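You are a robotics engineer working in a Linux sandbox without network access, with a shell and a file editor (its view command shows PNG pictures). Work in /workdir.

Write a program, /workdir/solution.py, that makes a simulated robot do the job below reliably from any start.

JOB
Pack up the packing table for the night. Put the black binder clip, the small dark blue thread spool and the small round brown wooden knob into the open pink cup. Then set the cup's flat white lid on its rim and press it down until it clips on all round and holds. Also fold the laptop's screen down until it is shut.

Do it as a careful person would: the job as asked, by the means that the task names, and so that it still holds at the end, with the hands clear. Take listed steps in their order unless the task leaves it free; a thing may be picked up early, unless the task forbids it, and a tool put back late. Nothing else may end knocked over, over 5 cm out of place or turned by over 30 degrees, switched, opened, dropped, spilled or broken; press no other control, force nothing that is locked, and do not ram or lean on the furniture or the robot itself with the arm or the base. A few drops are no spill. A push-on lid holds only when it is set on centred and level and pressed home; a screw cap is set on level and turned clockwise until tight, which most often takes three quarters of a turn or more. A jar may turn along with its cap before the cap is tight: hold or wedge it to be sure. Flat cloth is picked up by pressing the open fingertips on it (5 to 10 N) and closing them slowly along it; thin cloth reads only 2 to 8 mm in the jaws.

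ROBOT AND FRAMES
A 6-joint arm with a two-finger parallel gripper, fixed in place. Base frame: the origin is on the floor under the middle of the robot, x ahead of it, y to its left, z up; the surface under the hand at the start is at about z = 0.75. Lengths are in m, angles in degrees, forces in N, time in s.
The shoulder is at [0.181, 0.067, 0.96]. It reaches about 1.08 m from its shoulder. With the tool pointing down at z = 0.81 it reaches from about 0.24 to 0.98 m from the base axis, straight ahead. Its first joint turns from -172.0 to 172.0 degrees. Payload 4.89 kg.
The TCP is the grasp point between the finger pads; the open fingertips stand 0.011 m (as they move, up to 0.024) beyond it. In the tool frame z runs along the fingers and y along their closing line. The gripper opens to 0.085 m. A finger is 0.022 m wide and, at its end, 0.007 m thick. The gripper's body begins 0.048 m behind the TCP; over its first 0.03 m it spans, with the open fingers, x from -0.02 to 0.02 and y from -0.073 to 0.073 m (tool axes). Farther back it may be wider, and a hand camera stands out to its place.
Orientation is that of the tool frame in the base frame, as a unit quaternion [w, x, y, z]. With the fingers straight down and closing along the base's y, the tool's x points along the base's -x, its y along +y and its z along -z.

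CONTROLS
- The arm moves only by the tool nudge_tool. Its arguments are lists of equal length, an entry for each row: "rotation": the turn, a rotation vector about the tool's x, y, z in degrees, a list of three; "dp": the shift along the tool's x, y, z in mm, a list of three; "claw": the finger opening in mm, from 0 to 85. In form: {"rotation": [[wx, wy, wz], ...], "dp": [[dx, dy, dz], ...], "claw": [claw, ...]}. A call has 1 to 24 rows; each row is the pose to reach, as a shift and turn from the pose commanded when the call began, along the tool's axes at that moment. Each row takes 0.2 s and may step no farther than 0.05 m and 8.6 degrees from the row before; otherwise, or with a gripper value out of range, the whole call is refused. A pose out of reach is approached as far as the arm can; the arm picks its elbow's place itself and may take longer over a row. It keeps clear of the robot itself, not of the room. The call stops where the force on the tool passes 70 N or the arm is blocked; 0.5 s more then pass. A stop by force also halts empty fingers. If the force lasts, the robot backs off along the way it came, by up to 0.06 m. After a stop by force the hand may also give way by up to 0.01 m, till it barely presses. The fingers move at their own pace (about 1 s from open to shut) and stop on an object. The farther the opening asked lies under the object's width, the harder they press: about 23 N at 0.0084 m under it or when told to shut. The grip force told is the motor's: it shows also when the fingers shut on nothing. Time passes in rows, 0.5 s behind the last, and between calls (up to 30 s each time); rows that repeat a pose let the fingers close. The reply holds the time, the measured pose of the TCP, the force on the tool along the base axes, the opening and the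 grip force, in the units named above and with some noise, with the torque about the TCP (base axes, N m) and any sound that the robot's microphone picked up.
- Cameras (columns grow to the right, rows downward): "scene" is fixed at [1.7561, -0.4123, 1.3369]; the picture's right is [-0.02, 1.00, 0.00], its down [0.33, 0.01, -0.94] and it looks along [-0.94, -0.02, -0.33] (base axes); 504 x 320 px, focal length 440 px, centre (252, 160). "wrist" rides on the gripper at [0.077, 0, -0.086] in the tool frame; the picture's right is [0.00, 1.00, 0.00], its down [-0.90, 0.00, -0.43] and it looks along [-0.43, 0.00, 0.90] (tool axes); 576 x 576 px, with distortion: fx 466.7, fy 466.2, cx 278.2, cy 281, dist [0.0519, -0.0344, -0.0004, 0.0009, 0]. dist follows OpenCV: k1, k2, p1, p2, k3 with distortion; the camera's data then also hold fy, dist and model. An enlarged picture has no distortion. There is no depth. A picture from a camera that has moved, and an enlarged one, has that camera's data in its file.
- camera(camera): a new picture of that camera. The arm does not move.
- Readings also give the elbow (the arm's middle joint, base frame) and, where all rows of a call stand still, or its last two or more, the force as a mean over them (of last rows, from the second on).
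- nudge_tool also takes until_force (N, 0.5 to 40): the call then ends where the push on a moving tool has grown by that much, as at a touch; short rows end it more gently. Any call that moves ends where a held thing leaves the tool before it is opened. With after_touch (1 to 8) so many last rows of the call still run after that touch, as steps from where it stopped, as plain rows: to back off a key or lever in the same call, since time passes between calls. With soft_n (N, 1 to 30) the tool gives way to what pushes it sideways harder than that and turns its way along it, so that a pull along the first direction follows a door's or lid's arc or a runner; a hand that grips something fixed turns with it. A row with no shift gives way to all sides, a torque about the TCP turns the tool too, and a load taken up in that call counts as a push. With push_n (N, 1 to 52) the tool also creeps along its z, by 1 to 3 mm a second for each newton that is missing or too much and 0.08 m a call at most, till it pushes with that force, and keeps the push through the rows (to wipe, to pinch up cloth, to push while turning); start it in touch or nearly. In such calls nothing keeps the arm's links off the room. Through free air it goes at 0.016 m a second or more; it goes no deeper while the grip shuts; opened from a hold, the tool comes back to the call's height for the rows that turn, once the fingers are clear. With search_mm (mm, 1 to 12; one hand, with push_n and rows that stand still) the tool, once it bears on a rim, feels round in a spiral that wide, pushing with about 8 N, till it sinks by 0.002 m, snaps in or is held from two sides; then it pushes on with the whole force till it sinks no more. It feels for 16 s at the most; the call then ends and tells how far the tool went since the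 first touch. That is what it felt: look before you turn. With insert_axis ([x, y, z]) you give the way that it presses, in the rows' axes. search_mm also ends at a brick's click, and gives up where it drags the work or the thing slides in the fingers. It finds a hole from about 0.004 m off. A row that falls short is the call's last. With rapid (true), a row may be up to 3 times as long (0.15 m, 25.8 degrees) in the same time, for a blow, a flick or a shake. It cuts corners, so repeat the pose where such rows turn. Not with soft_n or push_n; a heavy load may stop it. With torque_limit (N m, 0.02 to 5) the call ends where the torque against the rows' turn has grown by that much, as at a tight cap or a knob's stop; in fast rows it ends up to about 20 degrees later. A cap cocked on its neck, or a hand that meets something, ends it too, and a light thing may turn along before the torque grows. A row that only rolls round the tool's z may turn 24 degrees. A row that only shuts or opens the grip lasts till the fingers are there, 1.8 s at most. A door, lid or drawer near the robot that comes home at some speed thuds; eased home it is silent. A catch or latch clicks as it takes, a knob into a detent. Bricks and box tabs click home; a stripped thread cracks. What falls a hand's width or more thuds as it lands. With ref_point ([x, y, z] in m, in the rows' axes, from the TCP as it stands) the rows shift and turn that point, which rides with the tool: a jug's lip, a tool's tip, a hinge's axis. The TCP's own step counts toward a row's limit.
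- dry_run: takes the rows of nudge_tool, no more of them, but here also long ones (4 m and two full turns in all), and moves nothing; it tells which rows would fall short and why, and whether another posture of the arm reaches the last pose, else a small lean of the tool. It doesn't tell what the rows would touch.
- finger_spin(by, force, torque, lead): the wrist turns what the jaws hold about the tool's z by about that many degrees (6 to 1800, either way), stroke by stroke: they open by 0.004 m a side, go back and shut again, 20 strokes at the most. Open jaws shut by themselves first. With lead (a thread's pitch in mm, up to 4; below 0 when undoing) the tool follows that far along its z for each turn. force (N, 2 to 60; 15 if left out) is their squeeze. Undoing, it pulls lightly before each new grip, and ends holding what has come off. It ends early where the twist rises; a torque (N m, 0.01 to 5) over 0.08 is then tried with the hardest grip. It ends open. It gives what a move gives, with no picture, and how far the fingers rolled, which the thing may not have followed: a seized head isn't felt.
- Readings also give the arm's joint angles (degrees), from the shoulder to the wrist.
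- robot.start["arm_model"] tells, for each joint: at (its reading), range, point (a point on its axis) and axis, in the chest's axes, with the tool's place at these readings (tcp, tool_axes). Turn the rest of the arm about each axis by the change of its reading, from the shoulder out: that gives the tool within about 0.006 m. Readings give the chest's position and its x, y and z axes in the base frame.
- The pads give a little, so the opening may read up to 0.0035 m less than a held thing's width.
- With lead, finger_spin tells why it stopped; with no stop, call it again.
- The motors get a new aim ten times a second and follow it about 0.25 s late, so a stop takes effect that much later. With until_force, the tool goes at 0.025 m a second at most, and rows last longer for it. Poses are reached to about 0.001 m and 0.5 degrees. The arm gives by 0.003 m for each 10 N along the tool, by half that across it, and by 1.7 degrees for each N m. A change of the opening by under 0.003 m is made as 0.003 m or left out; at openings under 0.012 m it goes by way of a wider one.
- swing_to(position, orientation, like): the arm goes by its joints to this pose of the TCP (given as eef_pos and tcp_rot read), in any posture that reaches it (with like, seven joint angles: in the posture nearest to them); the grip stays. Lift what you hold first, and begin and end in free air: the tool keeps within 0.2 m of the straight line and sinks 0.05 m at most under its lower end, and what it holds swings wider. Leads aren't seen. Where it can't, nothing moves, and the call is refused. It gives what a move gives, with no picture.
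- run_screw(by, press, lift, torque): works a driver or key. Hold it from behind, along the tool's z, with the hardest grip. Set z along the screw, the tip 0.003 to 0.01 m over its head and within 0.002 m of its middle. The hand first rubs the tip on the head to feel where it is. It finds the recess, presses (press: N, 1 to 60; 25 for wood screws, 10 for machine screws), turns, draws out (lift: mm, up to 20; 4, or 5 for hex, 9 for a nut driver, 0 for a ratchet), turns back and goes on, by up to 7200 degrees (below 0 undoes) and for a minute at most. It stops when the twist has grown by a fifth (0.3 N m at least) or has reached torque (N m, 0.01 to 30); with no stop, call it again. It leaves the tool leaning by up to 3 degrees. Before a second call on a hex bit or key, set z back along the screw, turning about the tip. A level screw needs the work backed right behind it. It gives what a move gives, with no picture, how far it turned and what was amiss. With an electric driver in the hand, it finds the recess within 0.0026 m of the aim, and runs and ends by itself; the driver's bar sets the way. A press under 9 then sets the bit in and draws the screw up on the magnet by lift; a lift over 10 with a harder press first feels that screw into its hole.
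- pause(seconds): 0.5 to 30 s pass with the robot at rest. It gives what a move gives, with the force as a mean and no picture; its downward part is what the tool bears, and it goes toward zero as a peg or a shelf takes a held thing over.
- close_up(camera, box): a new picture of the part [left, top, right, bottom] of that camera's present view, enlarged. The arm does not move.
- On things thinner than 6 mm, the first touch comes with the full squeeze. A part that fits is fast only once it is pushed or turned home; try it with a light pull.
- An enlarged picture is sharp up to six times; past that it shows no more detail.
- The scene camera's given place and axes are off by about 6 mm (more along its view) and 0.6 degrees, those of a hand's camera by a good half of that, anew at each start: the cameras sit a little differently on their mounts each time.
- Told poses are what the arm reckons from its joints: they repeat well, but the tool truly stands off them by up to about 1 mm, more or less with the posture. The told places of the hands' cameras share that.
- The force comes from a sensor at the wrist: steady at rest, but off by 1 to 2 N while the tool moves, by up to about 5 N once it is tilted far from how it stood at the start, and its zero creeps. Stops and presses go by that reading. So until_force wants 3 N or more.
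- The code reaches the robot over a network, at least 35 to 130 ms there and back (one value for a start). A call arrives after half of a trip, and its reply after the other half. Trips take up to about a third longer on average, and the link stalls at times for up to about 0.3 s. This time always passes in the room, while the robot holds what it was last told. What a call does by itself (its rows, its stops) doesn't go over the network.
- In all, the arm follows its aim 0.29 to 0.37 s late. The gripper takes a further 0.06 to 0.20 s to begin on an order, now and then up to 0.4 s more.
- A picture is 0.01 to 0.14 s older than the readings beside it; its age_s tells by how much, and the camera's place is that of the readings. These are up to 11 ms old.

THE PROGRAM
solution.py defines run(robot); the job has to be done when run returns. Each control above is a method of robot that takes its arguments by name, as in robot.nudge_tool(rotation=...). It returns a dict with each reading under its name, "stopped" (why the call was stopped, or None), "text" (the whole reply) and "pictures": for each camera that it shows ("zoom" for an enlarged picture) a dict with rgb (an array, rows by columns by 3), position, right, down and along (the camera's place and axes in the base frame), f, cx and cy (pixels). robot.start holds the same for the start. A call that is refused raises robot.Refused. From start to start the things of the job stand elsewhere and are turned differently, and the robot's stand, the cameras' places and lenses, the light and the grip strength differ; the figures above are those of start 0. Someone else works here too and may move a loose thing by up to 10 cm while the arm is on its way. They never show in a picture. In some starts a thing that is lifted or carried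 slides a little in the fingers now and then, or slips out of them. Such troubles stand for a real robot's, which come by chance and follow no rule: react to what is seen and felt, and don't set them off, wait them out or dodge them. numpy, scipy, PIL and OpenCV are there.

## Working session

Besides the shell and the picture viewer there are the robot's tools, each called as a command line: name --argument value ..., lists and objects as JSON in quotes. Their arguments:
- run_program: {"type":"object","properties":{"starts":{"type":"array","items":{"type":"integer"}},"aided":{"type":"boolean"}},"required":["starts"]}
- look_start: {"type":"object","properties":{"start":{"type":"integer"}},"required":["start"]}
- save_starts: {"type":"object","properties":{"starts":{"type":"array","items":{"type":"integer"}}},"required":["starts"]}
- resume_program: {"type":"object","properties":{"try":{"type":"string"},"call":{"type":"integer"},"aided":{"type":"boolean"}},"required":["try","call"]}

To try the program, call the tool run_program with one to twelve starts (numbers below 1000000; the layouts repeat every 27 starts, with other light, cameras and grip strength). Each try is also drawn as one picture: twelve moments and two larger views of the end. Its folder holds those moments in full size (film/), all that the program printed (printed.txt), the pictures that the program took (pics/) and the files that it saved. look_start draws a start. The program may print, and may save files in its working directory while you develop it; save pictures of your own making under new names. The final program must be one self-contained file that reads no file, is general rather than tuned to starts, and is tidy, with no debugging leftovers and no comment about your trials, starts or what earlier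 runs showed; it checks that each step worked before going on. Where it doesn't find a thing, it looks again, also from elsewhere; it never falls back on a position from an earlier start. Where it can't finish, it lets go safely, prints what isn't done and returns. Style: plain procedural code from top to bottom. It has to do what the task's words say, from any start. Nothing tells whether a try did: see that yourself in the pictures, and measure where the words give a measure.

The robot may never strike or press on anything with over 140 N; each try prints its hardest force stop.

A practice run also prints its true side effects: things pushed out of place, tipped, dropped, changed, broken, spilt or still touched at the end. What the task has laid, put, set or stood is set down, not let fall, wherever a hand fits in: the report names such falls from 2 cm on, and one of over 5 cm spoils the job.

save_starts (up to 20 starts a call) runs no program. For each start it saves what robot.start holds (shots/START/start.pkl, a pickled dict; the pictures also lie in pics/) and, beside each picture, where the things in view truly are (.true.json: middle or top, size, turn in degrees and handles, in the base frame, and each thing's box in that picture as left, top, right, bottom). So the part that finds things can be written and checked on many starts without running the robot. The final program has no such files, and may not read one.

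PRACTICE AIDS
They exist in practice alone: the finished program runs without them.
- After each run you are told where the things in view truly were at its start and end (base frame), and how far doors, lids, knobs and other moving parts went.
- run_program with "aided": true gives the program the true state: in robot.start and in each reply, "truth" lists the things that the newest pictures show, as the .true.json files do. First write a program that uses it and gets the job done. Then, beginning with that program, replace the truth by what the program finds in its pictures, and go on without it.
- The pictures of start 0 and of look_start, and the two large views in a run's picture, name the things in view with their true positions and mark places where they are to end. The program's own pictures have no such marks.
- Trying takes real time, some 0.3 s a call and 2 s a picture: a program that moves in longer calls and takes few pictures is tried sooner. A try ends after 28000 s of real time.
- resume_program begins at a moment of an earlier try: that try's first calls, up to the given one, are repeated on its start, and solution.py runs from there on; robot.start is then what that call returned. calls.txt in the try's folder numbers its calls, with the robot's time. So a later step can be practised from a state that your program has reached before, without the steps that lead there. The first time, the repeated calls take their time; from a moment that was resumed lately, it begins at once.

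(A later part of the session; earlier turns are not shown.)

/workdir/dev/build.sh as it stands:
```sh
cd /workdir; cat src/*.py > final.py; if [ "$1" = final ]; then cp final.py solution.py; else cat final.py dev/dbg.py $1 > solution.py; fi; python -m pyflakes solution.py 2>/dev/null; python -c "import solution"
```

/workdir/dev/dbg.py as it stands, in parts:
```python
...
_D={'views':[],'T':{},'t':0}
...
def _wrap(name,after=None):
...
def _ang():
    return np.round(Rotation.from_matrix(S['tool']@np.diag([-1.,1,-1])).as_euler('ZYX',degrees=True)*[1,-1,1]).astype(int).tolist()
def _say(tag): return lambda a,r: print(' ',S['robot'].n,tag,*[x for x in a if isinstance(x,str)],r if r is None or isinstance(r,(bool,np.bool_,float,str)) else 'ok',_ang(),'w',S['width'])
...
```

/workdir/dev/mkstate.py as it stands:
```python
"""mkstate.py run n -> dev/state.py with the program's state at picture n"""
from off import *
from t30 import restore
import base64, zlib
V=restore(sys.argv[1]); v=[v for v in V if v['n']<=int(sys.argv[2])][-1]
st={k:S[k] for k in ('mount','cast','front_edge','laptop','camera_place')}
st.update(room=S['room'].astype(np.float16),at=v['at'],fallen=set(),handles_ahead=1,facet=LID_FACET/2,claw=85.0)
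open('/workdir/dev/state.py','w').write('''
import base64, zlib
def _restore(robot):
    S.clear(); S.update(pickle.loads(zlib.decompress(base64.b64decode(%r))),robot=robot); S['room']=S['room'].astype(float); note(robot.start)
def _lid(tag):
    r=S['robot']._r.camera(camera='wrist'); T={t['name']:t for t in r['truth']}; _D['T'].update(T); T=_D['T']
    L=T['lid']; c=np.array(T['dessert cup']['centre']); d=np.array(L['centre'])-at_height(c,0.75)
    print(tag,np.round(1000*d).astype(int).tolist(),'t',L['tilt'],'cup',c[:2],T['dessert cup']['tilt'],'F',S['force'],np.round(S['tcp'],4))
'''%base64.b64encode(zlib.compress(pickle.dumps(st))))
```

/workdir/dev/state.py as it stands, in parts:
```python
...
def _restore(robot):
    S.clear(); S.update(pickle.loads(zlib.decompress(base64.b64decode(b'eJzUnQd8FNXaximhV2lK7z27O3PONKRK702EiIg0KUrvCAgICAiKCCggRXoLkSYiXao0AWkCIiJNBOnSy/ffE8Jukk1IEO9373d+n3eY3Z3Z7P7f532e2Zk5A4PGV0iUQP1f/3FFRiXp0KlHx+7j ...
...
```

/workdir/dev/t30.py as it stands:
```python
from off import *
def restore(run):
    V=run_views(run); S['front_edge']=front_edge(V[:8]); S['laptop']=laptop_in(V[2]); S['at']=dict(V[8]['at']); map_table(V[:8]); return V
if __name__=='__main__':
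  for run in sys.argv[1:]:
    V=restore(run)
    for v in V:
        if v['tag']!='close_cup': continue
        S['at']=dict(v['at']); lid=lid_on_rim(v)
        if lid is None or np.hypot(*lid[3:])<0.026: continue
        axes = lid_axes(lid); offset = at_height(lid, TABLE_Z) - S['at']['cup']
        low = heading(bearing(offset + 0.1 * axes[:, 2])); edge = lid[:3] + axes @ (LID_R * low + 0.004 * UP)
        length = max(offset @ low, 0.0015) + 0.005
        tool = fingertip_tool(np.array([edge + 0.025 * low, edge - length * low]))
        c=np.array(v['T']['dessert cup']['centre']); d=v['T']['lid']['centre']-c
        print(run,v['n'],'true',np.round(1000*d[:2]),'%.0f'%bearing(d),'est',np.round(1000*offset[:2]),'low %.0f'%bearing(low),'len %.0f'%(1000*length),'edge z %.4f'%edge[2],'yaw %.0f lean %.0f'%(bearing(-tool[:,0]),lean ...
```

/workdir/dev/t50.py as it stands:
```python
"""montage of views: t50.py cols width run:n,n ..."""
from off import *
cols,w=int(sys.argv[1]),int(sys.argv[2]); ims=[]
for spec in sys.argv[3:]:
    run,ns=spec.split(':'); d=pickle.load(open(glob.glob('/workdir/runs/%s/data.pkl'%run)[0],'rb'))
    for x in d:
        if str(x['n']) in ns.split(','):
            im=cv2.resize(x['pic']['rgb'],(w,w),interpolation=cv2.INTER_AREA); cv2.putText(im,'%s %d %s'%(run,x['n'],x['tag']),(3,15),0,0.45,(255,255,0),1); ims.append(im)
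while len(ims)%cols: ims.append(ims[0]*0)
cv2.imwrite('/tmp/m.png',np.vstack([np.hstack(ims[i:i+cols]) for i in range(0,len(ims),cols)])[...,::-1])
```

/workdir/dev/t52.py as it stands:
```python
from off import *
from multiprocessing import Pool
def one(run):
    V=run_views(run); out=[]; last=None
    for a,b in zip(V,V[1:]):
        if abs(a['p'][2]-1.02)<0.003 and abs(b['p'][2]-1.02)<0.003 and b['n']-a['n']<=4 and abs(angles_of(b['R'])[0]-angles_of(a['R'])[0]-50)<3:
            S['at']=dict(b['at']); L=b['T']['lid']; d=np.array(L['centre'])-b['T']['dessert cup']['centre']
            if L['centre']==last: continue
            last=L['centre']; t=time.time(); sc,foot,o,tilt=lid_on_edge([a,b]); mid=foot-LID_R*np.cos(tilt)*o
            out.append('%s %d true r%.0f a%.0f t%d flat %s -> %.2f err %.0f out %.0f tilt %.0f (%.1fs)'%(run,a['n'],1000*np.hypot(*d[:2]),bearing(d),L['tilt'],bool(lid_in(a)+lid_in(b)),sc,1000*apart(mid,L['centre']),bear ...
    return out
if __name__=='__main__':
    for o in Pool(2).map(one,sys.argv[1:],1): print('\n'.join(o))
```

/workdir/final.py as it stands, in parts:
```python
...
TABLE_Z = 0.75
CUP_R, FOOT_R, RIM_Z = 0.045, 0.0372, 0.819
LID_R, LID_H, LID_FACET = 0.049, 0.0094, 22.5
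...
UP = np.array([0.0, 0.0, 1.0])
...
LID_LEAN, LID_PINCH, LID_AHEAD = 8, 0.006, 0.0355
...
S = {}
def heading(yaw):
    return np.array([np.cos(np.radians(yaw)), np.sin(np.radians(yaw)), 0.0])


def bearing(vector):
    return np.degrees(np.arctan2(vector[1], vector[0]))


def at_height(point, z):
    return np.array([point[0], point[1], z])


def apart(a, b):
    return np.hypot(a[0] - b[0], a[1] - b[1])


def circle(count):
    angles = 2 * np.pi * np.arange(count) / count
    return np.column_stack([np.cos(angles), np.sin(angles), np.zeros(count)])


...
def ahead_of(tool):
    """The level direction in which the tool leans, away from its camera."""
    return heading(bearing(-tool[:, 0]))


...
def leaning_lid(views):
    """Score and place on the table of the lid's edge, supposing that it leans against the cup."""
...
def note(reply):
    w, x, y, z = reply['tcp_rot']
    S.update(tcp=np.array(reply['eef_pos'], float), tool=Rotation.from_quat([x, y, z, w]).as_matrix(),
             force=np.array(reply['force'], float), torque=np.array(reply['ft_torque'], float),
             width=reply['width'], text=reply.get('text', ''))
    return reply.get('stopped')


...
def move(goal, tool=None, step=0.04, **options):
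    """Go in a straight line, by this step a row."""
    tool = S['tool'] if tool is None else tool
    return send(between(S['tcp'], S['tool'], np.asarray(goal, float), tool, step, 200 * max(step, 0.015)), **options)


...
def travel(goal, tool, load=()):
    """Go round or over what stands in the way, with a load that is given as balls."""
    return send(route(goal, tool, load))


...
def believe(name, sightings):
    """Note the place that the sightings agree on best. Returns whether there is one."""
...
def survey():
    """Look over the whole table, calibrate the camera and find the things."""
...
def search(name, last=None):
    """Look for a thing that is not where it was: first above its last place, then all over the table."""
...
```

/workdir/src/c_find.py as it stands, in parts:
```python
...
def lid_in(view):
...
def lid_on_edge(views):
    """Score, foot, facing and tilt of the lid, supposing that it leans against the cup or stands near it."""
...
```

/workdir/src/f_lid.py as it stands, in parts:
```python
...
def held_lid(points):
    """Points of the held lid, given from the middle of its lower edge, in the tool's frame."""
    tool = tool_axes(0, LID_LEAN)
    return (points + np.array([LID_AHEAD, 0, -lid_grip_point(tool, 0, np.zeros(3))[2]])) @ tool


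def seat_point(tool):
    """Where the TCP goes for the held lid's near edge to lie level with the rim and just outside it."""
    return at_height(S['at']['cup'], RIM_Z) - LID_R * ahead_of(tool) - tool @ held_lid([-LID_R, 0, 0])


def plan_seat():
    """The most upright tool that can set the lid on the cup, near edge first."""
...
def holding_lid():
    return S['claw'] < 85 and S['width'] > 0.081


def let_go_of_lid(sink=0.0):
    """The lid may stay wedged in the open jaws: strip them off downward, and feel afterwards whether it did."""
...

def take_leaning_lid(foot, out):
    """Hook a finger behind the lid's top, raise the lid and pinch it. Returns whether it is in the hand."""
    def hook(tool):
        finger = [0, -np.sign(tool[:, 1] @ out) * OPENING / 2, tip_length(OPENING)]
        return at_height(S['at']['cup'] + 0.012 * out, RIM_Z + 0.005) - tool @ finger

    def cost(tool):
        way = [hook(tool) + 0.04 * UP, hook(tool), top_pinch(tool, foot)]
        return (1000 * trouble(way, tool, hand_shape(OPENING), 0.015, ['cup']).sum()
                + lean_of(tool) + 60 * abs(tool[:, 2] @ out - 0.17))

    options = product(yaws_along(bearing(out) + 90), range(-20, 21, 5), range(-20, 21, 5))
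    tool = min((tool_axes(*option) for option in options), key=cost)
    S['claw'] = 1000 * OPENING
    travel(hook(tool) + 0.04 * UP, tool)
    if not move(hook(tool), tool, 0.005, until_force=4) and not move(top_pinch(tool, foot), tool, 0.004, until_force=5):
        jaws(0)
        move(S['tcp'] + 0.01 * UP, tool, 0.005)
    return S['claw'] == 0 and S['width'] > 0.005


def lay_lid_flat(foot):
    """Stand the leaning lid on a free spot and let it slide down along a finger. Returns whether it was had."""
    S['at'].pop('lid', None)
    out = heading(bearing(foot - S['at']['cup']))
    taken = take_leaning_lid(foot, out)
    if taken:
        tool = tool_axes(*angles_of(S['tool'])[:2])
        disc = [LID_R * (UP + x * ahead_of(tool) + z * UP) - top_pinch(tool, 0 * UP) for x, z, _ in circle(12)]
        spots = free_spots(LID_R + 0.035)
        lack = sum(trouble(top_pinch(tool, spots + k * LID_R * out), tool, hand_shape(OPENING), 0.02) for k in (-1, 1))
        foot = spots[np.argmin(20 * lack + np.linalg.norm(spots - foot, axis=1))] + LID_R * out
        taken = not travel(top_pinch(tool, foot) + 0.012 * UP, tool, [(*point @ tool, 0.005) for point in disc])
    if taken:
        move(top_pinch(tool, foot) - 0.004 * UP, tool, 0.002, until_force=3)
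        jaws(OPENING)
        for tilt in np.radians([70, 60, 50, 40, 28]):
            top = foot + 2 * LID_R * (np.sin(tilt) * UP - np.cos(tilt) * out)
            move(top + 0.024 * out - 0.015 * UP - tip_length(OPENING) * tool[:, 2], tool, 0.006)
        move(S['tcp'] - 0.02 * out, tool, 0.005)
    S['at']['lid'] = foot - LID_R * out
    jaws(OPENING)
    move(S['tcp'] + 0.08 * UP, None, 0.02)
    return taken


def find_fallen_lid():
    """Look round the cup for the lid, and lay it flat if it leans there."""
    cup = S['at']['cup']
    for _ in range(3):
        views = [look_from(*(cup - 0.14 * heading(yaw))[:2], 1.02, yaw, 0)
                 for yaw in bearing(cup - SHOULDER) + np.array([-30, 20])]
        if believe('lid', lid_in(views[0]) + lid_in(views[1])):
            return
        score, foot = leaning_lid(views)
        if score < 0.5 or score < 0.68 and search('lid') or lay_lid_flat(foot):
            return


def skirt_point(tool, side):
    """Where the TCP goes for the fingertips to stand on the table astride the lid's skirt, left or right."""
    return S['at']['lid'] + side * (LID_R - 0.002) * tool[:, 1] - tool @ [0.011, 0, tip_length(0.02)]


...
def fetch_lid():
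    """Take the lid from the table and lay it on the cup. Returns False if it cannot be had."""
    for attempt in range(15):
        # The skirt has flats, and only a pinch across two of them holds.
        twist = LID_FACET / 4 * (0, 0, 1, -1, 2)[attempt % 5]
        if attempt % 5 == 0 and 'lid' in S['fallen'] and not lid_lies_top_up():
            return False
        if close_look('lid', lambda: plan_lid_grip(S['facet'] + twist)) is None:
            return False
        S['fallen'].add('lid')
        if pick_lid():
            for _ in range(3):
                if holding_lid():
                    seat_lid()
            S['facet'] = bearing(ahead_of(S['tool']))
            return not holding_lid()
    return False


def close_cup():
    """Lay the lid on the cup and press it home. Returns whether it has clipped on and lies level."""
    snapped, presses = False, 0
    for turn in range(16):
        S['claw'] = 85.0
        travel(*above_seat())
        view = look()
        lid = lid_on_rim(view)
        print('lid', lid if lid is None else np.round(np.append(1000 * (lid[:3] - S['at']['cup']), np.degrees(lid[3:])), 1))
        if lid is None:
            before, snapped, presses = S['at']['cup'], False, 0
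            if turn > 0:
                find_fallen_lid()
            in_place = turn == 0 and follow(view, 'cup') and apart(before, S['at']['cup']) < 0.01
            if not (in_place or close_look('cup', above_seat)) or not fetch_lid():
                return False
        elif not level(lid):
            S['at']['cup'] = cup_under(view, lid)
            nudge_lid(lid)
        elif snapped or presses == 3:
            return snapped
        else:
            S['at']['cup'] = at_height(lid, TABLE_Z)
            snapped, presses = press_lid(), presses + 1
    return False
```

```bash
cd /workdir && python - <<'E'
p='src/f_lid.py'; s=open(p).read()
s=s.replace('def take_leaning_lid(foot, out):','def take_lid_on_edge(foot, out, tilt):')
s=s.replace('''        return at_height(S['at']['cup'] + 0.012 * out, RIM_Z + 0.005) - tool @ finger''',
'''        return at_height(foot - (2 * LID_R * np.cos(tilt) + 0.022) * out, RIM_Z + 0.005) - tool @ finger''')
s=s.replace("60 * abs(tool[:, 2] @ out - 0.17))","60 * abs(tool[:, 2] @ out - 0.4 * np.cos(tilt)))")
s=s.replace('''def lay_lid_flat(foot):
    """Stand the leaning lid on a free spot and let it slide down along a finger. Returns whether it was had."""
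    S['at'].pop('lid', None)
    out = heading(bearing(foot - S['at']['cup']))
    taken = take_leaning_lid(foot, out)
''','''def lay_lid_flat(foot, out, tilt):
    """Stand the lid on a free spot and let it slide down along a finger. Returns whether it was had."""
    S['at'].pop('lid', None)
    taken = take_lid_on_edge(foot, out, tilt)
''')
s=s.replace('''        for tilt in np.radians([70, 60, 50, 40, 28]):
            top = foot + 2 * LID_R * (np.sin(tilt) * UP - np.cos(tilt) * out)''','''        for slope in np.radians([70, 60, 50, 40, 28]):
            top = foot + 2 * LID_R * (np.sin(slope) * UP - np.cos(slope) * out)''')
s=s.replace('''        score, foot = leaning_lid(views)
        if score < 0.5 or score < 0.68 and search('lid') or lay_lid_flat(foot):''','''        score, foot, out, tilt = lid_on_edge(views)
        if score < 0.5 or score < 0.7 and search('lid') or lay_lid_flat(foot, out, tilt):''')
s=s.replace("and lay it flat if it leans there.","and lay it flat if it has come to rest on its edge.")
open(p,'w').write(s)
E
cat > dev/x_edge.py <<'E'
def _state(save=None):
    r=S['robot']._r.camera(camera='wrist'); _D['T'].update({t['name']:t for t in r['truth']})
    L=_D['T']['lid']
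    return L,'[%s t%d]'%(L['centre'],L['tilt'])+('' if any(t['name']=='lid' for t in r['truth']) else 'STALE')
_wrap('turn_lid_over',lambda a,r: print('  turned',a,_ang(),np.round(S['tcp'],3),_state()[1]))
_wrap('lay_lid_flat',lambda a,r: print('  laid',_state()[1]))
_wrap('lid_lies_top_up',_say('top_up'))
def _run(robot):
    _restore(robot); S['fallen'].add('lid')
    find_fallen_lid()
    print(close_cup())
E
python dev/mkstate.py 052_start84 114 && sh dev/build.sh "dev/state.py dev/x_edge.py"
```

```text
(no output)
```

resume_program --try "052_start84" --call 114 --aided true

```text
start 84: the program ran to its end; ended at 291 s after 74 calls; force stops 0; side effects: none; picture: runs/053_start84/film.png
truly, at the start (base frame, m): binder clip middle [0.334, -0.012, 0.758], turned 109.0 degrees; dessert cup middle [0.554, -0.788, 0.785], turned 178.0 degrees; thread spool middle [0.451, -0.464, 0.765], turned -95.0 degrees; drawer knob middle [0.407, -0.875, 0.762], turned 166.0 degrees; laptop lid middle [0.557, -0.437, 0.853], turned to 128.0 degrees (shut 0.0, open 135.0); snap press lever middle [0.801, 0.12, 1.1], turned to -0.0 degrees (shut 0.0, open 55.0); swing tag middle [0.65, -0.14, 0.75], turned -85.0 degrees
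truly, at the end (base frame, m): dessert cup middle [0.554, -0.788, 0.785], turned 179.0 degrees; laptop lid middle [0.557, -0.437, 0.853], turned to 128.0 degrees (shut 0.0, open 135.0); lid middle [0.554, -0.788, 0.818], turned -115.0 degrees; crumpled tissue middle [0.672, -0.735, 0.77], turned -160.0 degrees; snack wrapper middle [0.69, -0.853, 0.775], turned 180.0 degrees; paper tray middle [0.63, -0.99, 0.787], turned 180.0 degrees; bag of keys middle [0.4, -1.001, 0.79], turned 180.0 degrees; order pad middle [0.612, -1.035, 0.831], turned 180.0 degrees; order pad middle [0.642, -1.022, 0.806], turned 180.0 degrees; bits tray middle [0.4, -1.0, 0.775], turned 180.0 degrees; paper cup middle [0.86, -0.73, 0.798], turned 180.0 degrees; laptop middle [0.73, -0.4, 0.757], turned 102.0 degrees
truly, parts that move: laptop lid turns from 0 (shut) to 135 (open) degrees: 128 at the start, 128 to 128 on the way, 128 at the end; snap press lever turns from 0 (shut) to 55 (open) degrees: -0 at the start, -0 to -0 on the way, -0 at the end
  22 lay_lid_flat True [-135, 0, 0] w 0.0584
  laid [[0.417, -0.746, 0.755] t0]
lid None
  32 top_up True [-60, 40, 0] w 0.0248
  44 pick_lid True [-56, 8, 0] w 0.0853
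lid [ 0.1 -0.8 64.8 -0.2  0.3]
  ! 69 press_lid  ['heard: snap'] [0.5566, -0.7937, 0.8477] w 0.0
pressed -0.0065 14
  70 press_lid True [-58, 10, 0] w 0.0
lid [-0.2  0.3 63.6 -0.1  0.3]
True
t 290.7 cpu 11 calls 73 pics 8
```

```bash
cd /workdir && python dev/mkstate.py 052_start86 120 && sh dev/build.sh "dev/state.py dev/x_edge.py"
```

```text
(no output)
```

resume_program --try "052_start86" --call 120 --aided true

```text
start 86: the program ran to its end; ended at 365 s after 125 calls; force stops 0; side effects: none; picture: runs/054_start86/film.png
truly, at the start (base frame, m): binder clip middle [0.586, -0.116, 0.758], turned 108.0 degrees; dessert cup middle [0.462, -0.759, 0.785], turned 164.0 degrees; thread spool middle [0.436, -0.421, 0.765], turned 84.0 degrees; drawer knob middle [0.352, -0.624, 0.762], turned 171.0 degrees; laptop lid middle [0.607, -0.387, 0.853], turned to 128.0 degrees (shut 0.0, open 135.0); swing tag middle [0.7, -0.09, 0.75], turned -85.0 degrees; snap press lever middle [0.851, 0.17, 1.1], turned to -0.0 degrees (shut 0.0, open 55.0); swing tag middle [0.7, -0.028, 0.75], turned -91.0 degrees; swing tag middle [0.7, 0.034, 0.75], turned -92.0 degrees; tag punch lever middle [0.929, -0.02, 0.886], turned to -0.0 degrees (shut 0.0, open 48.0); snap stud middle [0.713, 0.143, 0.755], turned 180.0 degrees; snap stud middle [0.747, 0.143, 0.755], turned 180.0 degrees
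truly, at the end (base frame, m): dessert cup middle [0.463, -0.761, 0.785], turned 164.0 degrees; laptop lid middle [0.607, -0.387, 0.853], turned to 128.0 degrees (shut 0.0, open 135.0); lid middle [0.463, -0.761, 0.818], turned -164.0 degrees; bag of keys middle [0.45, -0.951, 0.79], turned 180.0 degrees; bits tray middle [0.45, -0.95, 0.775], turned -180.0 degrees; crumpled tissue middle [0.722, -0.685, 0.77], turned -160.0 degrees; snack wrapper middle [0.74, -0.802, 0.775], turned -180.0 degrees; paper tray middle [0.68, -0.94, 0.787], turned -180.0 degrees; order pad middle [0.662, -0.985, 0.831], turned -180.0 degrees; order pad middle [0.692, -0.972, 0.806], turned -180.0 degrees; order pad middle [0.67, -1.012, 0.864], turned -180.0 degrees
truly, parts that move: laptop lid turns from 0 (shut) to 135 (open) degrees: 128 at the start, 128 to 128 on the way, 128 at the end; snap press lever turns from 0 (shut) to 55 (open) degrees: -0 at the start, -0 to -0 on the way, -0 at the end; tag punch lever turns from 0 (shut) to 48 (open) degrees: -0 at the start, -0 to -0 on the way, -0 at the end
  22 lay_lid_flat True [-140, 0, 0] w 0.0581
  laid [[0.44, -0.615, 0.755] t0]
lid None
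  35 top_up True [-60, 40, 0] w 0.0248
  51 pick_lid False [-56, 8, 0] w 0.0772
  67 pick_lid False [-55, 8, 0] w 0.0772
  83 pick_lid False [-73, 8, 0] w 0.0772
  95 pick_lid True [-62, 8, 0] w 0.0842
lid [ 0.3 -1.4 63.6 -0.2  0.1]
  ! 120 press_lid  ['heard: snap'] [0.4627, -0.7608, 0.8467] w 0.0
pressed -0.0059 21
  121 press_lid True [-62, 0, 0] w 0.0
lid [-0.1 -0.5 62.5 -0.3  0.1]
True
t 365.0 cpu 10 calls 124 pics 12
```

```bash
cd /workdir && cat > dev/x_drop.py <<'E'
def _state():
    r=S['robot']._r.camera(camera='wrist'); _D['T'].update({t['name']:t for t in r['truth']})
    L=_D['T']['lid']; c=np.array(_D['T']['dessert cup']['centre']); d=np.array(L['centre'])-at_height(c,0.75)
    return '[r%.0f a%.0f z%.0f t%d cup%.0f]'%(1000*np.hypot(*d[:2]),bearing(d),1000*d[2],L['tilt'],1000*apart(c,_D['c0']))+('' if any(t['name']=='lid' for t in r['truth']) else '?')
def _raw(f):
    while f.__closure__ and any(callable(c.cell_contents) and getattr(c.cell_contents,'__name__','') not in ('<lambda>',) for c in f.__closure__):
        f=[c.cell_contents for c in f.__closure__ if callable(c.cell_contents) and c.cell_contents.__name__!='<lambda>'][0]
    return f
pick_lid=_raw(pick_lid); nudge_lid=_raw(nudge_lid); press_lid=_raw(press_lid)
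_wrap('pick_lid',lambda a,r: print('P' if r else 'p',end=''))
_wrap('nudge_lid',lambda a,r: print('n',end=''))
_wrap('turn_lid_over',lambda a,r: print(' turned',_state()))
_ffl=find_fallen_lid
def find_fallen_lid():
    print(' fell',_state()); _ffl()
_seat=seat_lid
def seat_lid():
    if not _D['drops']: return _seat()
    d=_D['drops'].pop()
    tool = plan_seat(); seat, ahead = seat_point(tool), ahead_of(tool)
    load = [(*point, 0.005) for point in held_lid((LID_R - 0.005) * circle(12) + 0.005 * UP)]
    del S['at']['lid']
    travel(seat - 0.12 * ahead + 0.006 * UP, tool, load)
    if holding_lid():
        move(seat - d * ahead + 0.006 * UP, tool, 0.015)
        S['claw']=85.0; move(S['tcp']-0.012*ahead,None,0.012); print(' drop %.0f'%(1000*d),end='')
    S['at']['lid'] = at_height(S['tcp'] + LID_AHEAD * ahead_of(S['tool']), TABLE_Z)
    let_go_of_lid()
def _run(robot):
    S.clear()
    S.update(robot=robot, claw=85.0, mount=np.zeros(8), at={}, fallen=set(), laptop=None, room=np.ones((1, 1)), handles_ahead=1,facet=LID_FACET/2)
    note(robot.start)
    S['camera_place'] = S['tool'].T @ (np.array(robot.start['pictures']['wrist']['position']) - S['tcp'])
    survey(); _D['c0']=S['at']['cup']
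    rng=np.random.default_rng(int(1e6*abs(S['mount'][0])))
    _D['drops']=[rng.uniform(0.015,0.05)]+list(rng.uniform(0.045,0.1,3))
    print('RESULT',close_cup(),_state())
E
sed -i "s/^        print('lid', lid if lid is None/        _D.get('drops') is None and print('lid', lid if lid is None/" src/f_lid.py; sh dev/build.sh dev/x_drop.py
```

```text
(no output)
```

run_program --starts '[87,88,89,90,91,93]' --aided true

```text
start 87: the program ran to its end; ended at 156 s after 114 calls; force stops 0; side effects: none; picture: runs/055_start87/film.png
truly, at the start (base frame, m): binder clip middle [0.342, 0.047, 0.758], turned -93.0 degrees; dessert cup middle [0.521, -0.749, 0.785], turned 19.0 degrees; thread spool middle [0.503, -0.094, 0.765], turned -170.0 degrees; drawer knob middle [0.405, -0.74, 0.762], turned 149.0 degrees; laptop lid middle [0.557, -0.387, 0.853], turned to 128.0 degrees (shut 0.0, open 135.0); snap press lever middle [0.801, 0.17, 1.1], turned to -0.0 degrees (shut 0.0, open 55.0); swing tag middle [0.65, -0.028, 0.75], turned -91.0 degrees; swing tag middle [0.65, -0.09, 0.75], turned -85.0 degrees; tag punch lever middle [0.879, -0.02, 0.886], turned to -0.0 degrees (shut 0.0, open 48.0); swing tag middle [0.65, 0.034, 0.75], turned -92.0 degrees; snap press ram middle [0.83, 0.17, 0.888], slid to -0.0 (shut 0.0, open 0.06)
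truly, at the end (base frame, m): binder clip middle [0.342, 0.047, 0.758], turned -93.0 degrees; dessert cup middle [0.521, -0.749, 0.785], turned 19.0 degrees; thread spool middle [0.503, -0.094, 0.765], turned -170.0 degrees; drawer knob middle [0.405, -0.74, 0.762], turned 149.0 degrees; laptop lid middle [0.557, -0.387, 0.853], turned to 128.0 degrees (shut 0.0, open 135.0); lid middle [0.483, -0.686, 0.79], turned -173.0 degrees; crumpled tissue middle [0.672, -0.685, 0.77], turned -160.0 degrees; snack wrapper middle [0.69, -0.802, 0.775], turned -180.0 degrees; bag of keys middle [0.4, -0.951, 0.79], turned 180.0 degrees; bits tray middle [0.4, -0.95, 0.775], turned -180.0 degrees; order pad middle [0.612, -0.985, 0.831], turned -180.0 degrees; paper tray middle [0.63, -0.94, 0.787], turned -180.0 degrees; order pad middle [0.62, -1.012, 0.864], turned -180.0 degrees
truly, parts that move: laptop lid turns from 0 (shut) to 135 (open) degrees: 128 at the start, 128 to 128 on the way, 128 at the end; snap press lever turns from 0 (shut) to 55 (open) degrees: -0 at the start, -0 to -0 on the way, -0 at the end; tag punch lever turns from 0 (shut) to 48 (open) degrees: -0 at the start, -0 to -0 on the way, -0 at the end; snap press ram slides from 0 (shut) to 60 (open) mm: -0 at the start, -0 to -0 on the way, -0 at the end
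  28 search clip True [-90, 0, 0] w 0.0851
found clip:16 spool:1 knob:1 cup:1 lid:1 True
P drop 81 fell [r74 a121 z40 t49 cup1]
  70 search lid True [-58, 0, 0] w 0.0851
  76 search lid True [-59, 0, 0] w 0.0851
  94 search lid True [-80, 0, 0] w 0.0851
  100 search lid True [-57, 0, 0] w 0.0851
  106 search lid True [-59, 0, 0] w 0.0851
  112 search lid True [-58, 0, 0] w 0.0851
RESULT False [r74 a121 z40 t49 cup1]
t 155.5 cpu 17 calls 112 pics 31

start 88: the program ran to its end; ended at 993 s after 696 calls; force stops 0; side effects: none; picture: runs/055_start88/film.png
truly, at the start (base frame, m): binder clip middle [0.362, 0.127, 0.758], turned 42.0 degrees; dessert cup middle [0.407, -0.767, 0.785], turned 25.0 degrees; thread spool middle [0.451, -0.231, 0.765], turned 141.0 degrees; drawer knob middle [0.342, -0.622, 0.762], turned -78.0 degrees; laptop lid middle [0.557, -0.387, 0.853], turned to 128.0 degrees (shut 0.0, open 135.0)
truly, at the end (base frame, m): binder clip middle [0.362, 0.127, 0.758], turned 42.0 degrees; dessert cup middle [0.421, -0.801, 0.785], turned 24.0 degrees; thread spool middle [0.451, -0.231, 0.765], turned 141.0 degrees; drawer knob middle [0.34, -0.617, 0.762], turned -78.0 degrees; laptop lid middle [0.557, -0.387, 0.853], turned to 128.0 degrees (shut 0.0, open 135.0); lid middle [0.421, -0.801, 0.818], turned -142.0 degrees; bag of keys middle [0.4, -0.951, 0.79], turned 180.0 degrees; bits tray middle [0.4, -0.95, 0.775], turned -180.0 degrees; crumpled tissue middle [0.672, -0.685, 0.77], turned -160.0 degrees; order pad middle [0.612, -0.985, 0.831], turned -180.0 degrees; paper tray middle [0.63, -0.94, 0.787], turned -180.0 degrees; snack wrapper middle [0.69, -0.802, 0.775], turned -180.0 degrees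; order pad middle [0.642, -0.972, 0.806], turned -180.0 degrees; order pad middle [0.62, -1.012, 0.864], turned -180.0 degrees; vest box middle [-0.04, -0.798, 0.897], turned -179.0 degrees
truly, parts that move: laptop lid turns from 0 (shut) to 135 (open) degrees: 128 at the start, 128 to 128 on the way, 128 at the end; snap press lever turns from 0 (shut) to 55 (open) degrees: -0 at the start, -0 to -0 on the way, -0 at the end; tag punch lever turns from 0 (shut) to 48 (open) degrees: -0 at the start, -0 to -0 on the way, -0 at the end; snap press ram slides from 0 (shut) to 60 (open) mm: -0 at the start, -0 to -0 on the way, -0 at the end
found clip:14 spool:1 knob:1 cup:1 lid:1 True
P  ! 40 close_cup stopped in row 4: the held thing left th  [0.4247, -0.5995, 0.8242] w 0.0749
 fell [r105 a87 z5 t0 cup1]
pppP drop 67 fell [r55 a115 z46 t64 cup1]
  157 lay_lid_flat True [-155, 0, 0] w 0.0584
P drop 88 fell [r94 a113 z5 t0 cup1]
pppP drop 36 fell [r122 a113 z5 t180 cup25]
  ! 298 close_cup stopped in row 3: the held thing left th  [0.3244, -0.6937, 0.8038] w 0.0
  ! 307 close_cup stopped in row 3: the held thing left th  [0.3247, -0.6971, 0.8042] w 0.0
  ! 316 close_cup stopped in row 3: the held thing left th  [0.3278, -0.7068, 0.8041] w 0.0
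  ! 326 turn_lid_over stopped in row 7: the held thing left th  [0.3303, -0.6641, 0.8437] w 0.0
 turned [r138 a131 z5 t180 cup25]
 turned [r760 a89 z5 t0 cup25]
pppP  ! 419 seat_lid stopped in row 3: the held thing left th  [0.3683, -0.6848, 0.8413] w 0.0759
 fell [r59 a114 z44 t58 cup25]
  449 lay_lid_flat True [-160, 0, 0] w 0.0584
P  ! 470 seat_lid stopped in row 8: the held thing left th  [0.4012, -0.6489, 0.8689] w 0.0772
 fell [r112 a38 z5 t0 cup25]
ppP  ! 538 seat_lid stopped in row 6: the held thing left th  [0.5389, -0.7074, 0.8466] w 0.0749
 fell [r148 a22 z5 t0 cup25]
P  ! 573 seat_lid stopped in row 15: the held thing left t  [0.3507, -0.6476, 0.8412] w 0.0772
 fell [r89 a109 z5 t0 cup25]
pppP  ! 681 close_cup  ['heard: snap'] [0.4202, -0.8, 0.8475] w 0.0
pressed -0.0051 12
RESULT True [r0 a0 z68 t0 cup38]
t 992.5 cpu 62 calls 685 pics 83

start 89: the program ran to its end; ended at 475 s after 326 calls; force stops 0; side effects: none; picture: runs/055_start89/film.png
truly, at the start (base frame, m): binder clip middle [0.427, 0.085, 0.758], turned -22.0 degrees; dessert cup middle [0.495, -0.801, 0.785], turned -74.0 degrees; thread spool middle [0.543, -0.216, 0.765], turned 167.0 degrees; drawer knob middle [0.511, -0.682, 0.762], turned 99.0 degrees; laptop lid middle [0.557, -0.437, 0.853], turned to 128.0 degrees (shut 0.0, open 135.0)
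truly, at the end (base frame, m): binder clip middle [0.427, 0.085, 0.758], turned -22.0 degrees; dessert cup middle [0.496, -0.804, 0.785], turned -73.0 degrees; thread spool middle [0.543, -0.216, 0.765], turned 167.0 degrees; drawer knob middle [0.511, -0.682, 0.762], turned 99.0 degrees; laptop lid middle [0.557, -0.437, 0.853], turned to 128.0 degrees (shut 0.0, open 135.0); lid middle [0.496, -0.804, 0.818], turned 176.0 degrees; crumpled tissue middle [0.672, -0.735, 0.77], turned -160.0 degrees; snack wrapper middle [0.69, -0.853, 0.775], turned 180.0 degrees; bag of keys middle [0.4, -1.001, 0.79], turned 180.0 degrees; bits tray middle [0.4, -1.0, 0.775], turned 180.0 degrees; paper tray middle [0.63, -0.99, 0.787], turned 180.0 degrees; order pad middle [0.612, -1.035, 0.831], turned 180.0 degrees; order pad middle [0.642, -1.022, 0.806], turned 180.0 degrees; order pad middle [0.62, -1.062, 0.864], turned 180.0 degrees; order pad middle [0.646, -1.049, 0.849], turned 180.0 degrees; paper cup middle [0.86, -0.73, 0.798], turned 180.0 degrees
truly, parts that move: laptop lid turns from 0 (shut) to 135 (open) degrees: 128 at the start, 128 to 128 on the way, 128 at the end; snap press lever turns from 0 (shut) to 55 (open) degrees: -0 at the start, -0 to -0 on the way, -0 at the end
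found clip:15 spool:2 knob:2 cup:2 lid:1 True
P drop 93 fell [r118 a119 z5 t0 cup2]
P drop 65 fell [r53 a120 z46 t66 cup2]
  110 lay_lid_flat True [-155, 0, 0] w 0.058
P drop 70 fell [r55 a118 z45 t63 cup2]
  163 lay_lid_flat True [-160, 0, 0] w 0.058
pppP drop 45 fell [r127 a129 z5 t0 cup2]?
 turned [r331 a104 z5 t0 cup2]
P  ! 316 close_cup  ['heard: snap'] [0.4998, -0.8117, 0.8477] w 0.0
pressed -0.0059 23
RESULT True [r0 a0 z68 t0 cup4]
t 474.4 cpu 37 calls 320 pics 42

start 90: the program ran to its end; ended at 145 s after 103 calls; force stops 0; side effects: none; picture: runs/055_start90/film.png
truly, at the start (base frame, m): binder clip middle [0.386, -0.005, 0.758], turned -20.0 degrees; dessert cup middle [0.544, -0.718, 0.785], turned -111.0 degrees; thread spool middle [0.485, -0.126, 0.765], turned -94.0 degrees; drawer knob middle [0.31, -0.677, 0.762], turned 135.0 degrees; laptop lid middle [0.557, -0.387, 0.853], turned to 128.0 degrees (shut 0.0, open 135.0)
truly, at the end (base frame, m): binder clip middle [0.386, -0.005, 0.758], turned -20.0 degrees; dessert cup middle [0.544, -0.718, 0.785], turned -111.0 degrees; thread spool middle [0.485, -0.126, 0.765], turned -94.0 degrees; drawer knob middle [0.31, -0.677, 0.762], turned 135.0 degrees; laptop lid middle [0.557, -0.387, 0.853], turned to 128.0 degrees (shut 0.0, open 135.0); snap press lever middle [0.801, 0.17, 1.1], turned to -0.0 degrees (shut 0.0, open 55.0); badge press lever middle [0.801, 0.35, 1.1], turned to -0.0 degrees (shut 0.0, open 55.0); snap stud middle [0.663, 0.143, 0.755], turned 180.0 degrees; snap stud middle [0.663, 0.177, 0.755], turned 180.0 degrees; stud dish middle [0.68, 0.16, 0.756], turned 180.0 degrees; cuff tab middle [0.639, 0.277, 0.752], its own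 corners [[0.579, 0.326, 0.751], [0.579, 0.238, 0.751], [0.698, 0.229, 0.751], [0.698, 0.318, 0.751]], 100% lying open; swing tag middle [0.65, 0.034, 0.75], turned -92.0 degrees; snap stud middle [0.697, 0.143, 0.755], turned 180.0 degrees; snap stud middle [0.697, 0.177, 0.755], turned 180.0 degrees; snap press ram middle [0.83, 0.17, 0.888], slid to -0.0 (shut 0.0, open 0.06)
truly, parts that move: laptop lid turns from 0 (shut) to 135 (open) degrees: 128 at the start, 128 to 128 on the way, 128 at the end; snap press lever turns from 0 (shut) to 55 (open) degrees: -0 at the start, -0 to -0 on the way, -0 at the end; badge press lever turns from 0 (shut) to 55 (open) degrees: -0 at the start, -0 to -0 on the way, -0 at the end; snap press ram slides from 0 (shut) to 60 (open) mm: -0 at the start, -0 to -0 on the way, -0 at the end
found clip:14 spool:0 knob:1 cup:0 lid:2 True
P drop 55 fell [r51 a138 z47 t71 cup0]
  101 search lid False [-90, 0, 0] w 0.0851
RESULT False [r51 a138 z47 t71 cup0]?
t 144.8 cpu 13 calls 101 pics 28

start 91: the program ran to its end; ended at 145 s after 101 calls; force stops 0; side effects: none; picture: runs/055_start91/film.png
truly, at the start (base frame, m): binder clip middle [0.47, -0.113, 0.758], turned -150.0 degrees; dessert cup middle [0.585, -0.743, 0.785], turned -175.0 degrees; thread spool middle [0.532, -0.256, 0.765], turned -20.0 degrees; drawer knob middle [0.41, -0.725, 0.762], turned 57.0 degrees; laptop lid middle [0.607, -0.387, 0.853], turned to 128.0 degrees (shut 0.0, open 135.0)
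truly, at the end (base frame, m): binder clip middle [0.47, -0.113, 0.758], turned -150.0 degrees; dessert cup middle [0.585, -0.743, 0.785], turned -175.0 degrees; thread spool middle [0.532, -0.256, 0.765], turned -20.0 degrees; drawer knob middle [0.41, -0.725, 0.762], turned 57.0 degrees; laptop lid middle [0.607, -0.387, 0.853], turned to 128.0 degrees (shut 0.0, open 135.0); snap press lever middle [0.851, 0.17, 1.1], turned to -0.0 degrees (shut 0.0, open 55.0); badge press lever middle [0.851, 0.35, 1.1], turned to -0.0 degrees (shut 0.0, open 55.0); snap stud middle [0.713, 0.143, 0.755], turned 180.0 degrees
truly, parts that move: laptop lid turns from 0 (shut) to 135 (open) degrees: 128 at the start, 128 to 128 on the way, 128 at the end; snap press lever turns from 0 (shut) to 55 (open) degrees: -0 at the start, -0 to -0 on the way, -0 at the end; badge press lever turns from 0 (shut) to 55 (open) degrees: -0 at the start, -0 to -0 on the way, -0 at the end
found clip:12 spool:2 knob:1 cup:1 lid:2 True
P drop 77 fell [r57 a125 z44 t59 cup1]
  99 search lid False [-90, 0, 0] w 0.0851
RESULT False [r57 a125 z44 t59 cup1]?
t 145.1 cpu 13 calls 99 pics 28

start 93: the program ran to its end; ended at 430 s after 299 calls; force stops 0; side effects: none; picture: runs/055_start93/film.png
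truly, at the start (base frame, m): binder clip middle [0.411, -0.094, 0.758], turned 87.0 degrees; dessert cup middle [0.396, -0.89, 0.785], turned -148.0 degrees; thread spool middle [0.533, -0.146, 0.765], turned -115.0 degrees; drawer knob middle [0.276, -0.951, 0.762], turned -123.0 degrees; laptop lid middle [0.507, -0.487, 0.853], turned to 128.0 degrees (shut 0.0, open 135.0); snap press lever middle [0.751, 0.07, 1.1], turned to -0.0 degrees (shut 0.0, open 55.0); tag punch lever middle [0.829, -0.12, 0.886], turned to -0.0 degrees (shut 0.0, open 48.0); swing tag middle [0.6, -0.19, 0.75], turned -85.0 degrees; swing tag middle [0.6, -0.128, 0.75], turned -91.0 degrees; swing tag middle [0.6, -0.066, 0.75], turned -92.0 degrees; snap press ram middle [0.78, 0.07, 0.888], slid to -0.0 (shut 0.0, open 0.06)
truly, at the end (base frame, m): binder clip middle [0.411, -0.094, 0.758], turned 87.0 degrees; dessert cup middle [0.474, -0.888, 0.785], turned -148.0 degrees; thread spool middle [0.533, -0.146, 0.765], turned -115.0 degrees; drawer knob middle [0.276, -0.951, 0.762], turned -123.0 degrees; laptop lid middle [0.507, -0.487, 0.853], turned to 128.0 degrees (shut 0.0, open 135.0); lid middle [0.474, -0.888, 0.818], turned 55.0 degrees; crumpled tissue middle [0.622, -0.785, 0.77], turned -160.0 degrees; snack wrapper middle [0.64, -0.903, 0.775], turned 180.0 degrees; bag of keys middle [0.35, -1.051, 0.79], turned 180.0 degrees; paper tray middle [0.58, -1.04, 0.787], turned 180.0 degrees; bits tray middle [0.35, -1.05, 0.775], turned 180.0 degrees; order pad middle [0.562, -1.085, 0.831], turned 180.0 degrees; order pad middle [0.592, -1.072, 0.806], turned 180.0 degrees; order pad middle [0.57, -1.112, 0.864], turned 180.0 degrees; paper cup middle [0.81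, -0.78, 0.798], turned 180.0 degrees
truly, parts that move: laptop lid turns from 0 (shut) to 135 (open) degrees: 128 at the start, 128 to 128 on the way, 128 at the end; snap press lever turns from 0 (shut) to 55 (open) degrees: -0 at the start, -0 to -0 on the way, -0 at the end; tag punch lever turns from 0 (shut) to 48 (open) degrees: -0 at the start, -0 to -0 on the way, -0 at the end; snap press ram slides from 0 (shut) to 60 (open) mm: -0 at the start, -0 to -0 on the way, -0 at the end; badge press lever turns from 0 (shut) to 55 (open) degrees: -0 at the start, -0 to -0 on the way, -0 at the end
found clip:16 spool:1 knob:2 cup:1 lid:1 True
P drop 84 fell [r100 a111 z5 t0 cup1]
P drop 50 fell [r110 a153 z5 t0 cup78]
P drop 84 fell [r100 a112 z5 t0 cup78]
pppP drop 42 fell [r127 a114 z5 t180 cup78]
 turned [r443 a101 z5 t0 cup78]
P  ! 289 close_cup  ['heard: snap'] [0.476, -0.8885, 0.8486] w 0.0
pressed -0.0064 20
RESULT True [r0 a0 z68 t0 cup78]
t 430.2 cpu 26 calls 293 pics 43
```

```bash
cd /workdir/dev && python t52.py 055_start87 055_start90 055_start91 055_start89 055_start88 | cut -c1-130; python t50.py 3 400 $(python - <<'E'
import pickle
for r in ('055_start87','055_start90','055_start91'):
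    d=pickle.load(open('/workdir/runs/%s/data.pkl'%r,'rb'))
    k=[i for i,v in enumerate(d) if abs(v['p'][2]-1.02)<0.003][0]
    print(r+':'+','.join(str(v['n']) for v in d[k-1:k+2]))
E
)
```

```text
055_start87 58 true r74 a121 t49 flat True -> 1.00 err 1 out 115 tilt 44 (8.4s)
055_start90 53 true r51 a138 t71 flat True -> 0.98 err 3 out 140 tilt 72 (13.3s)
055_start91 51 true r57 a125 t59 flat True -> 0.98 err 2 out 135 tilt 60 (8.5s)
055_start89 53 true r118 a119 t0 flat True -> 0.55 err 111 out 0 tilt 90 (11.9s)
055_start89 91 true r53 a120 t66 flat False -> 1.00 err 2 out 115 tilt 64 (11.9s)
055_start89 144 true r55 a118 t63 flat False -> 1.00 err 1 out 110 tilt 64 (11.9s)
055_start89 245 true r127 a129 t0 flat True -> 0.55 err 127 out -5 tilt 90 (12.2s)
055_start88 51 true r105 a87 t0 flat True -> 0.49 err 177 out -90 tilt 44 (11.8s)
055_start88 138 true r55 a115 t64 flat False -> 1.00 err 2 out 115 tilt 60 (11.7s)
055_start88 196 true r94 a113 t0 flat True -> 0.51 err 165 out -90 tilt 44 (12.2s)
055_start88 283 true r122 a113 t180 flat True -> 0.47 err 154 out 15 tilt 48 (8.2s)
055_start88 430 true r59 a114 t58 flat False -> 1.00 err 3 out 110 tilt 56 (5.6s)
055_start88 481 true r112 a38 t0 flat True -> 0.44 err 50 out 15 tilt 48 (5.7s)
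055_start88 549 true r148 a22 t0 flat True -> 0.45 err 229 out 165 tilt 90 (5.7s)
055_start88 584 true r89 a109 t0 flat True -> 0.48 err 126 out 10 tilt 48 (5.7s)
```

View /tmp/m.png

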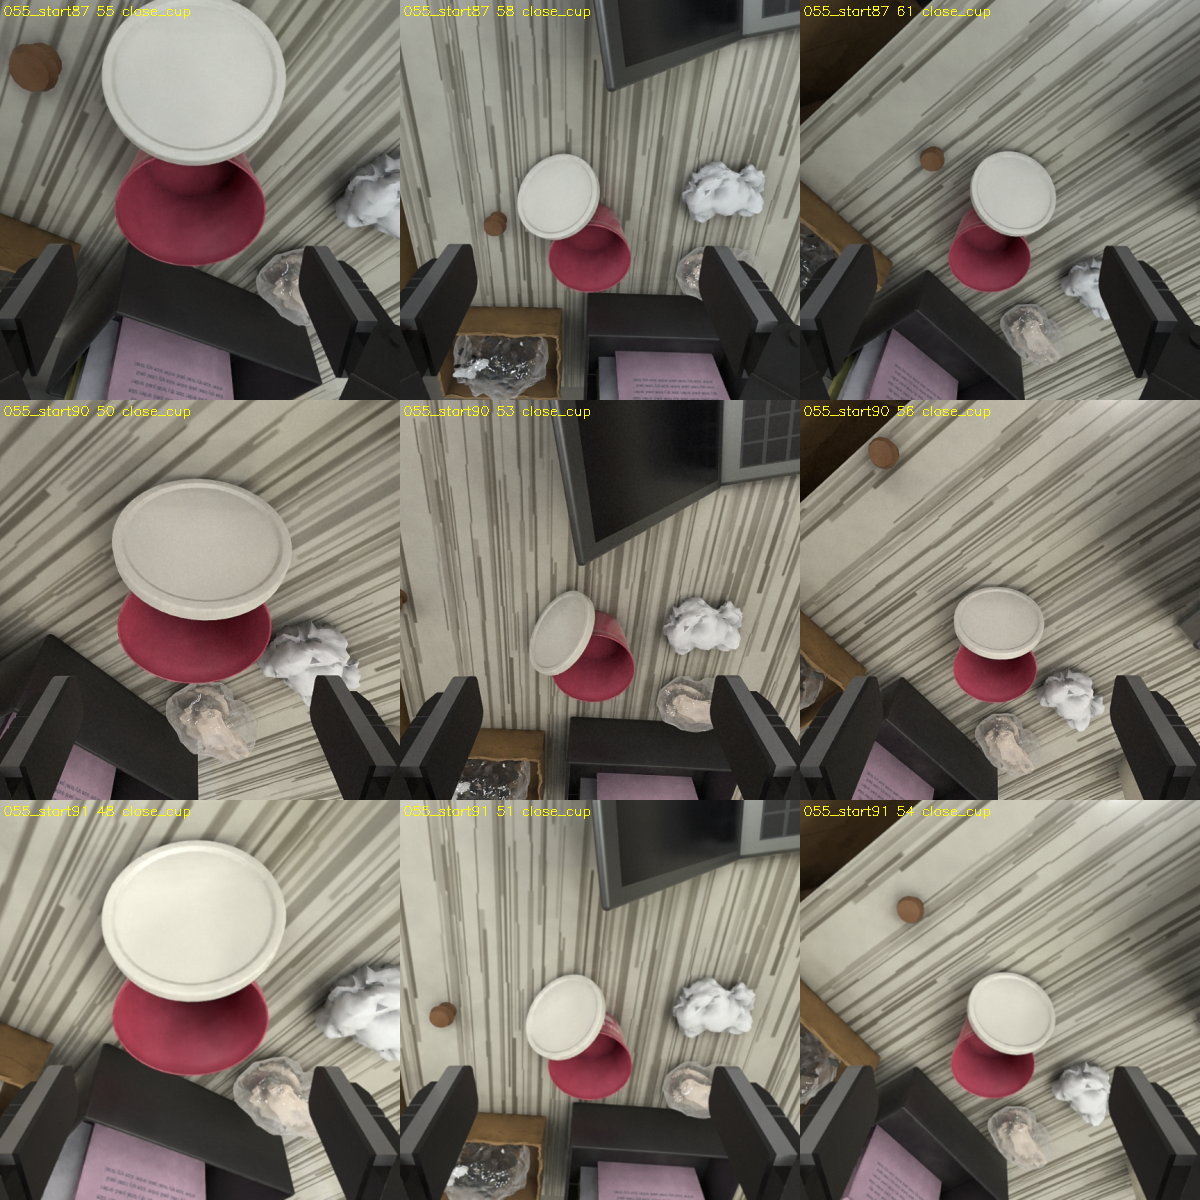

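```bash
cd /workdir && python - <<'E'
p='src/f_lid.py'; s=open(p).read()
old=s[s.index("        if believe('lid', lid_in(views[0])"):s.index("def skirt_point")]
s=s.replace(old,'''        score, foot, out, tilt = lid_on_edge(views)
        flat = score < 0.7 and (believe('lid', lid_in(views[0]) + lid_in(views[1])) or search('lid'))
        if flat or score < 0.5 or lay_lid_flat(foot, out, tilt):
            return


''')
s=s.replace("for attempt in range(15):","for attempt in range(16):").replace("(0, 0, 1, -1, 2)[attempt % 5]","(0, 2, -1, 1)[attempt % 4]").replace("if attempt % 5 == 0 and","if attempt % 4 == 0 and")
s=s.replace("for turn in range(16):","for turn in range(24):")
open(p,'w').write(s)
E
grep -n "def find_fallen_lid" -A14 src/f_lid.py; sh dev/build.sh dev/x_drop.py
```

```text
217:def find_fallen_lid():
218-    """Look round the cup for the lid, and lay it flat if it has come to rest on its edge."""
219-    cup = S['at']['cup']
220-    for _ in range(3):
221-        views = [look_from(*(cup - 0.14 * heading(yaw))[:2], 1.02, yaw, 0)
222-                 for yaw in bearing(cup - SHOULDER) + np.array([-30, 20])]
223-        score, foot, out, tilt = lid_on_edge(views)
224-        flat = score < 0.7 and (believe('lid', lid_in(views[0]) + lid_in(views[1])) or search('lid'))
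225-        if flat or score < 0.5 or lay_lid_flat(foot, out, tilt):
226-            return
227-
228-
229-def skirt_point(tool, side):
230-    """Where the TCP goes for the fingertips to stand on the table astride the lid's skirt, left or right."""
231-    return S['at']['lid'] + side * (LID_R - 0.002) * tool[:, 1] - tool @ [0.011, 0, tip_length(0.02)]
```

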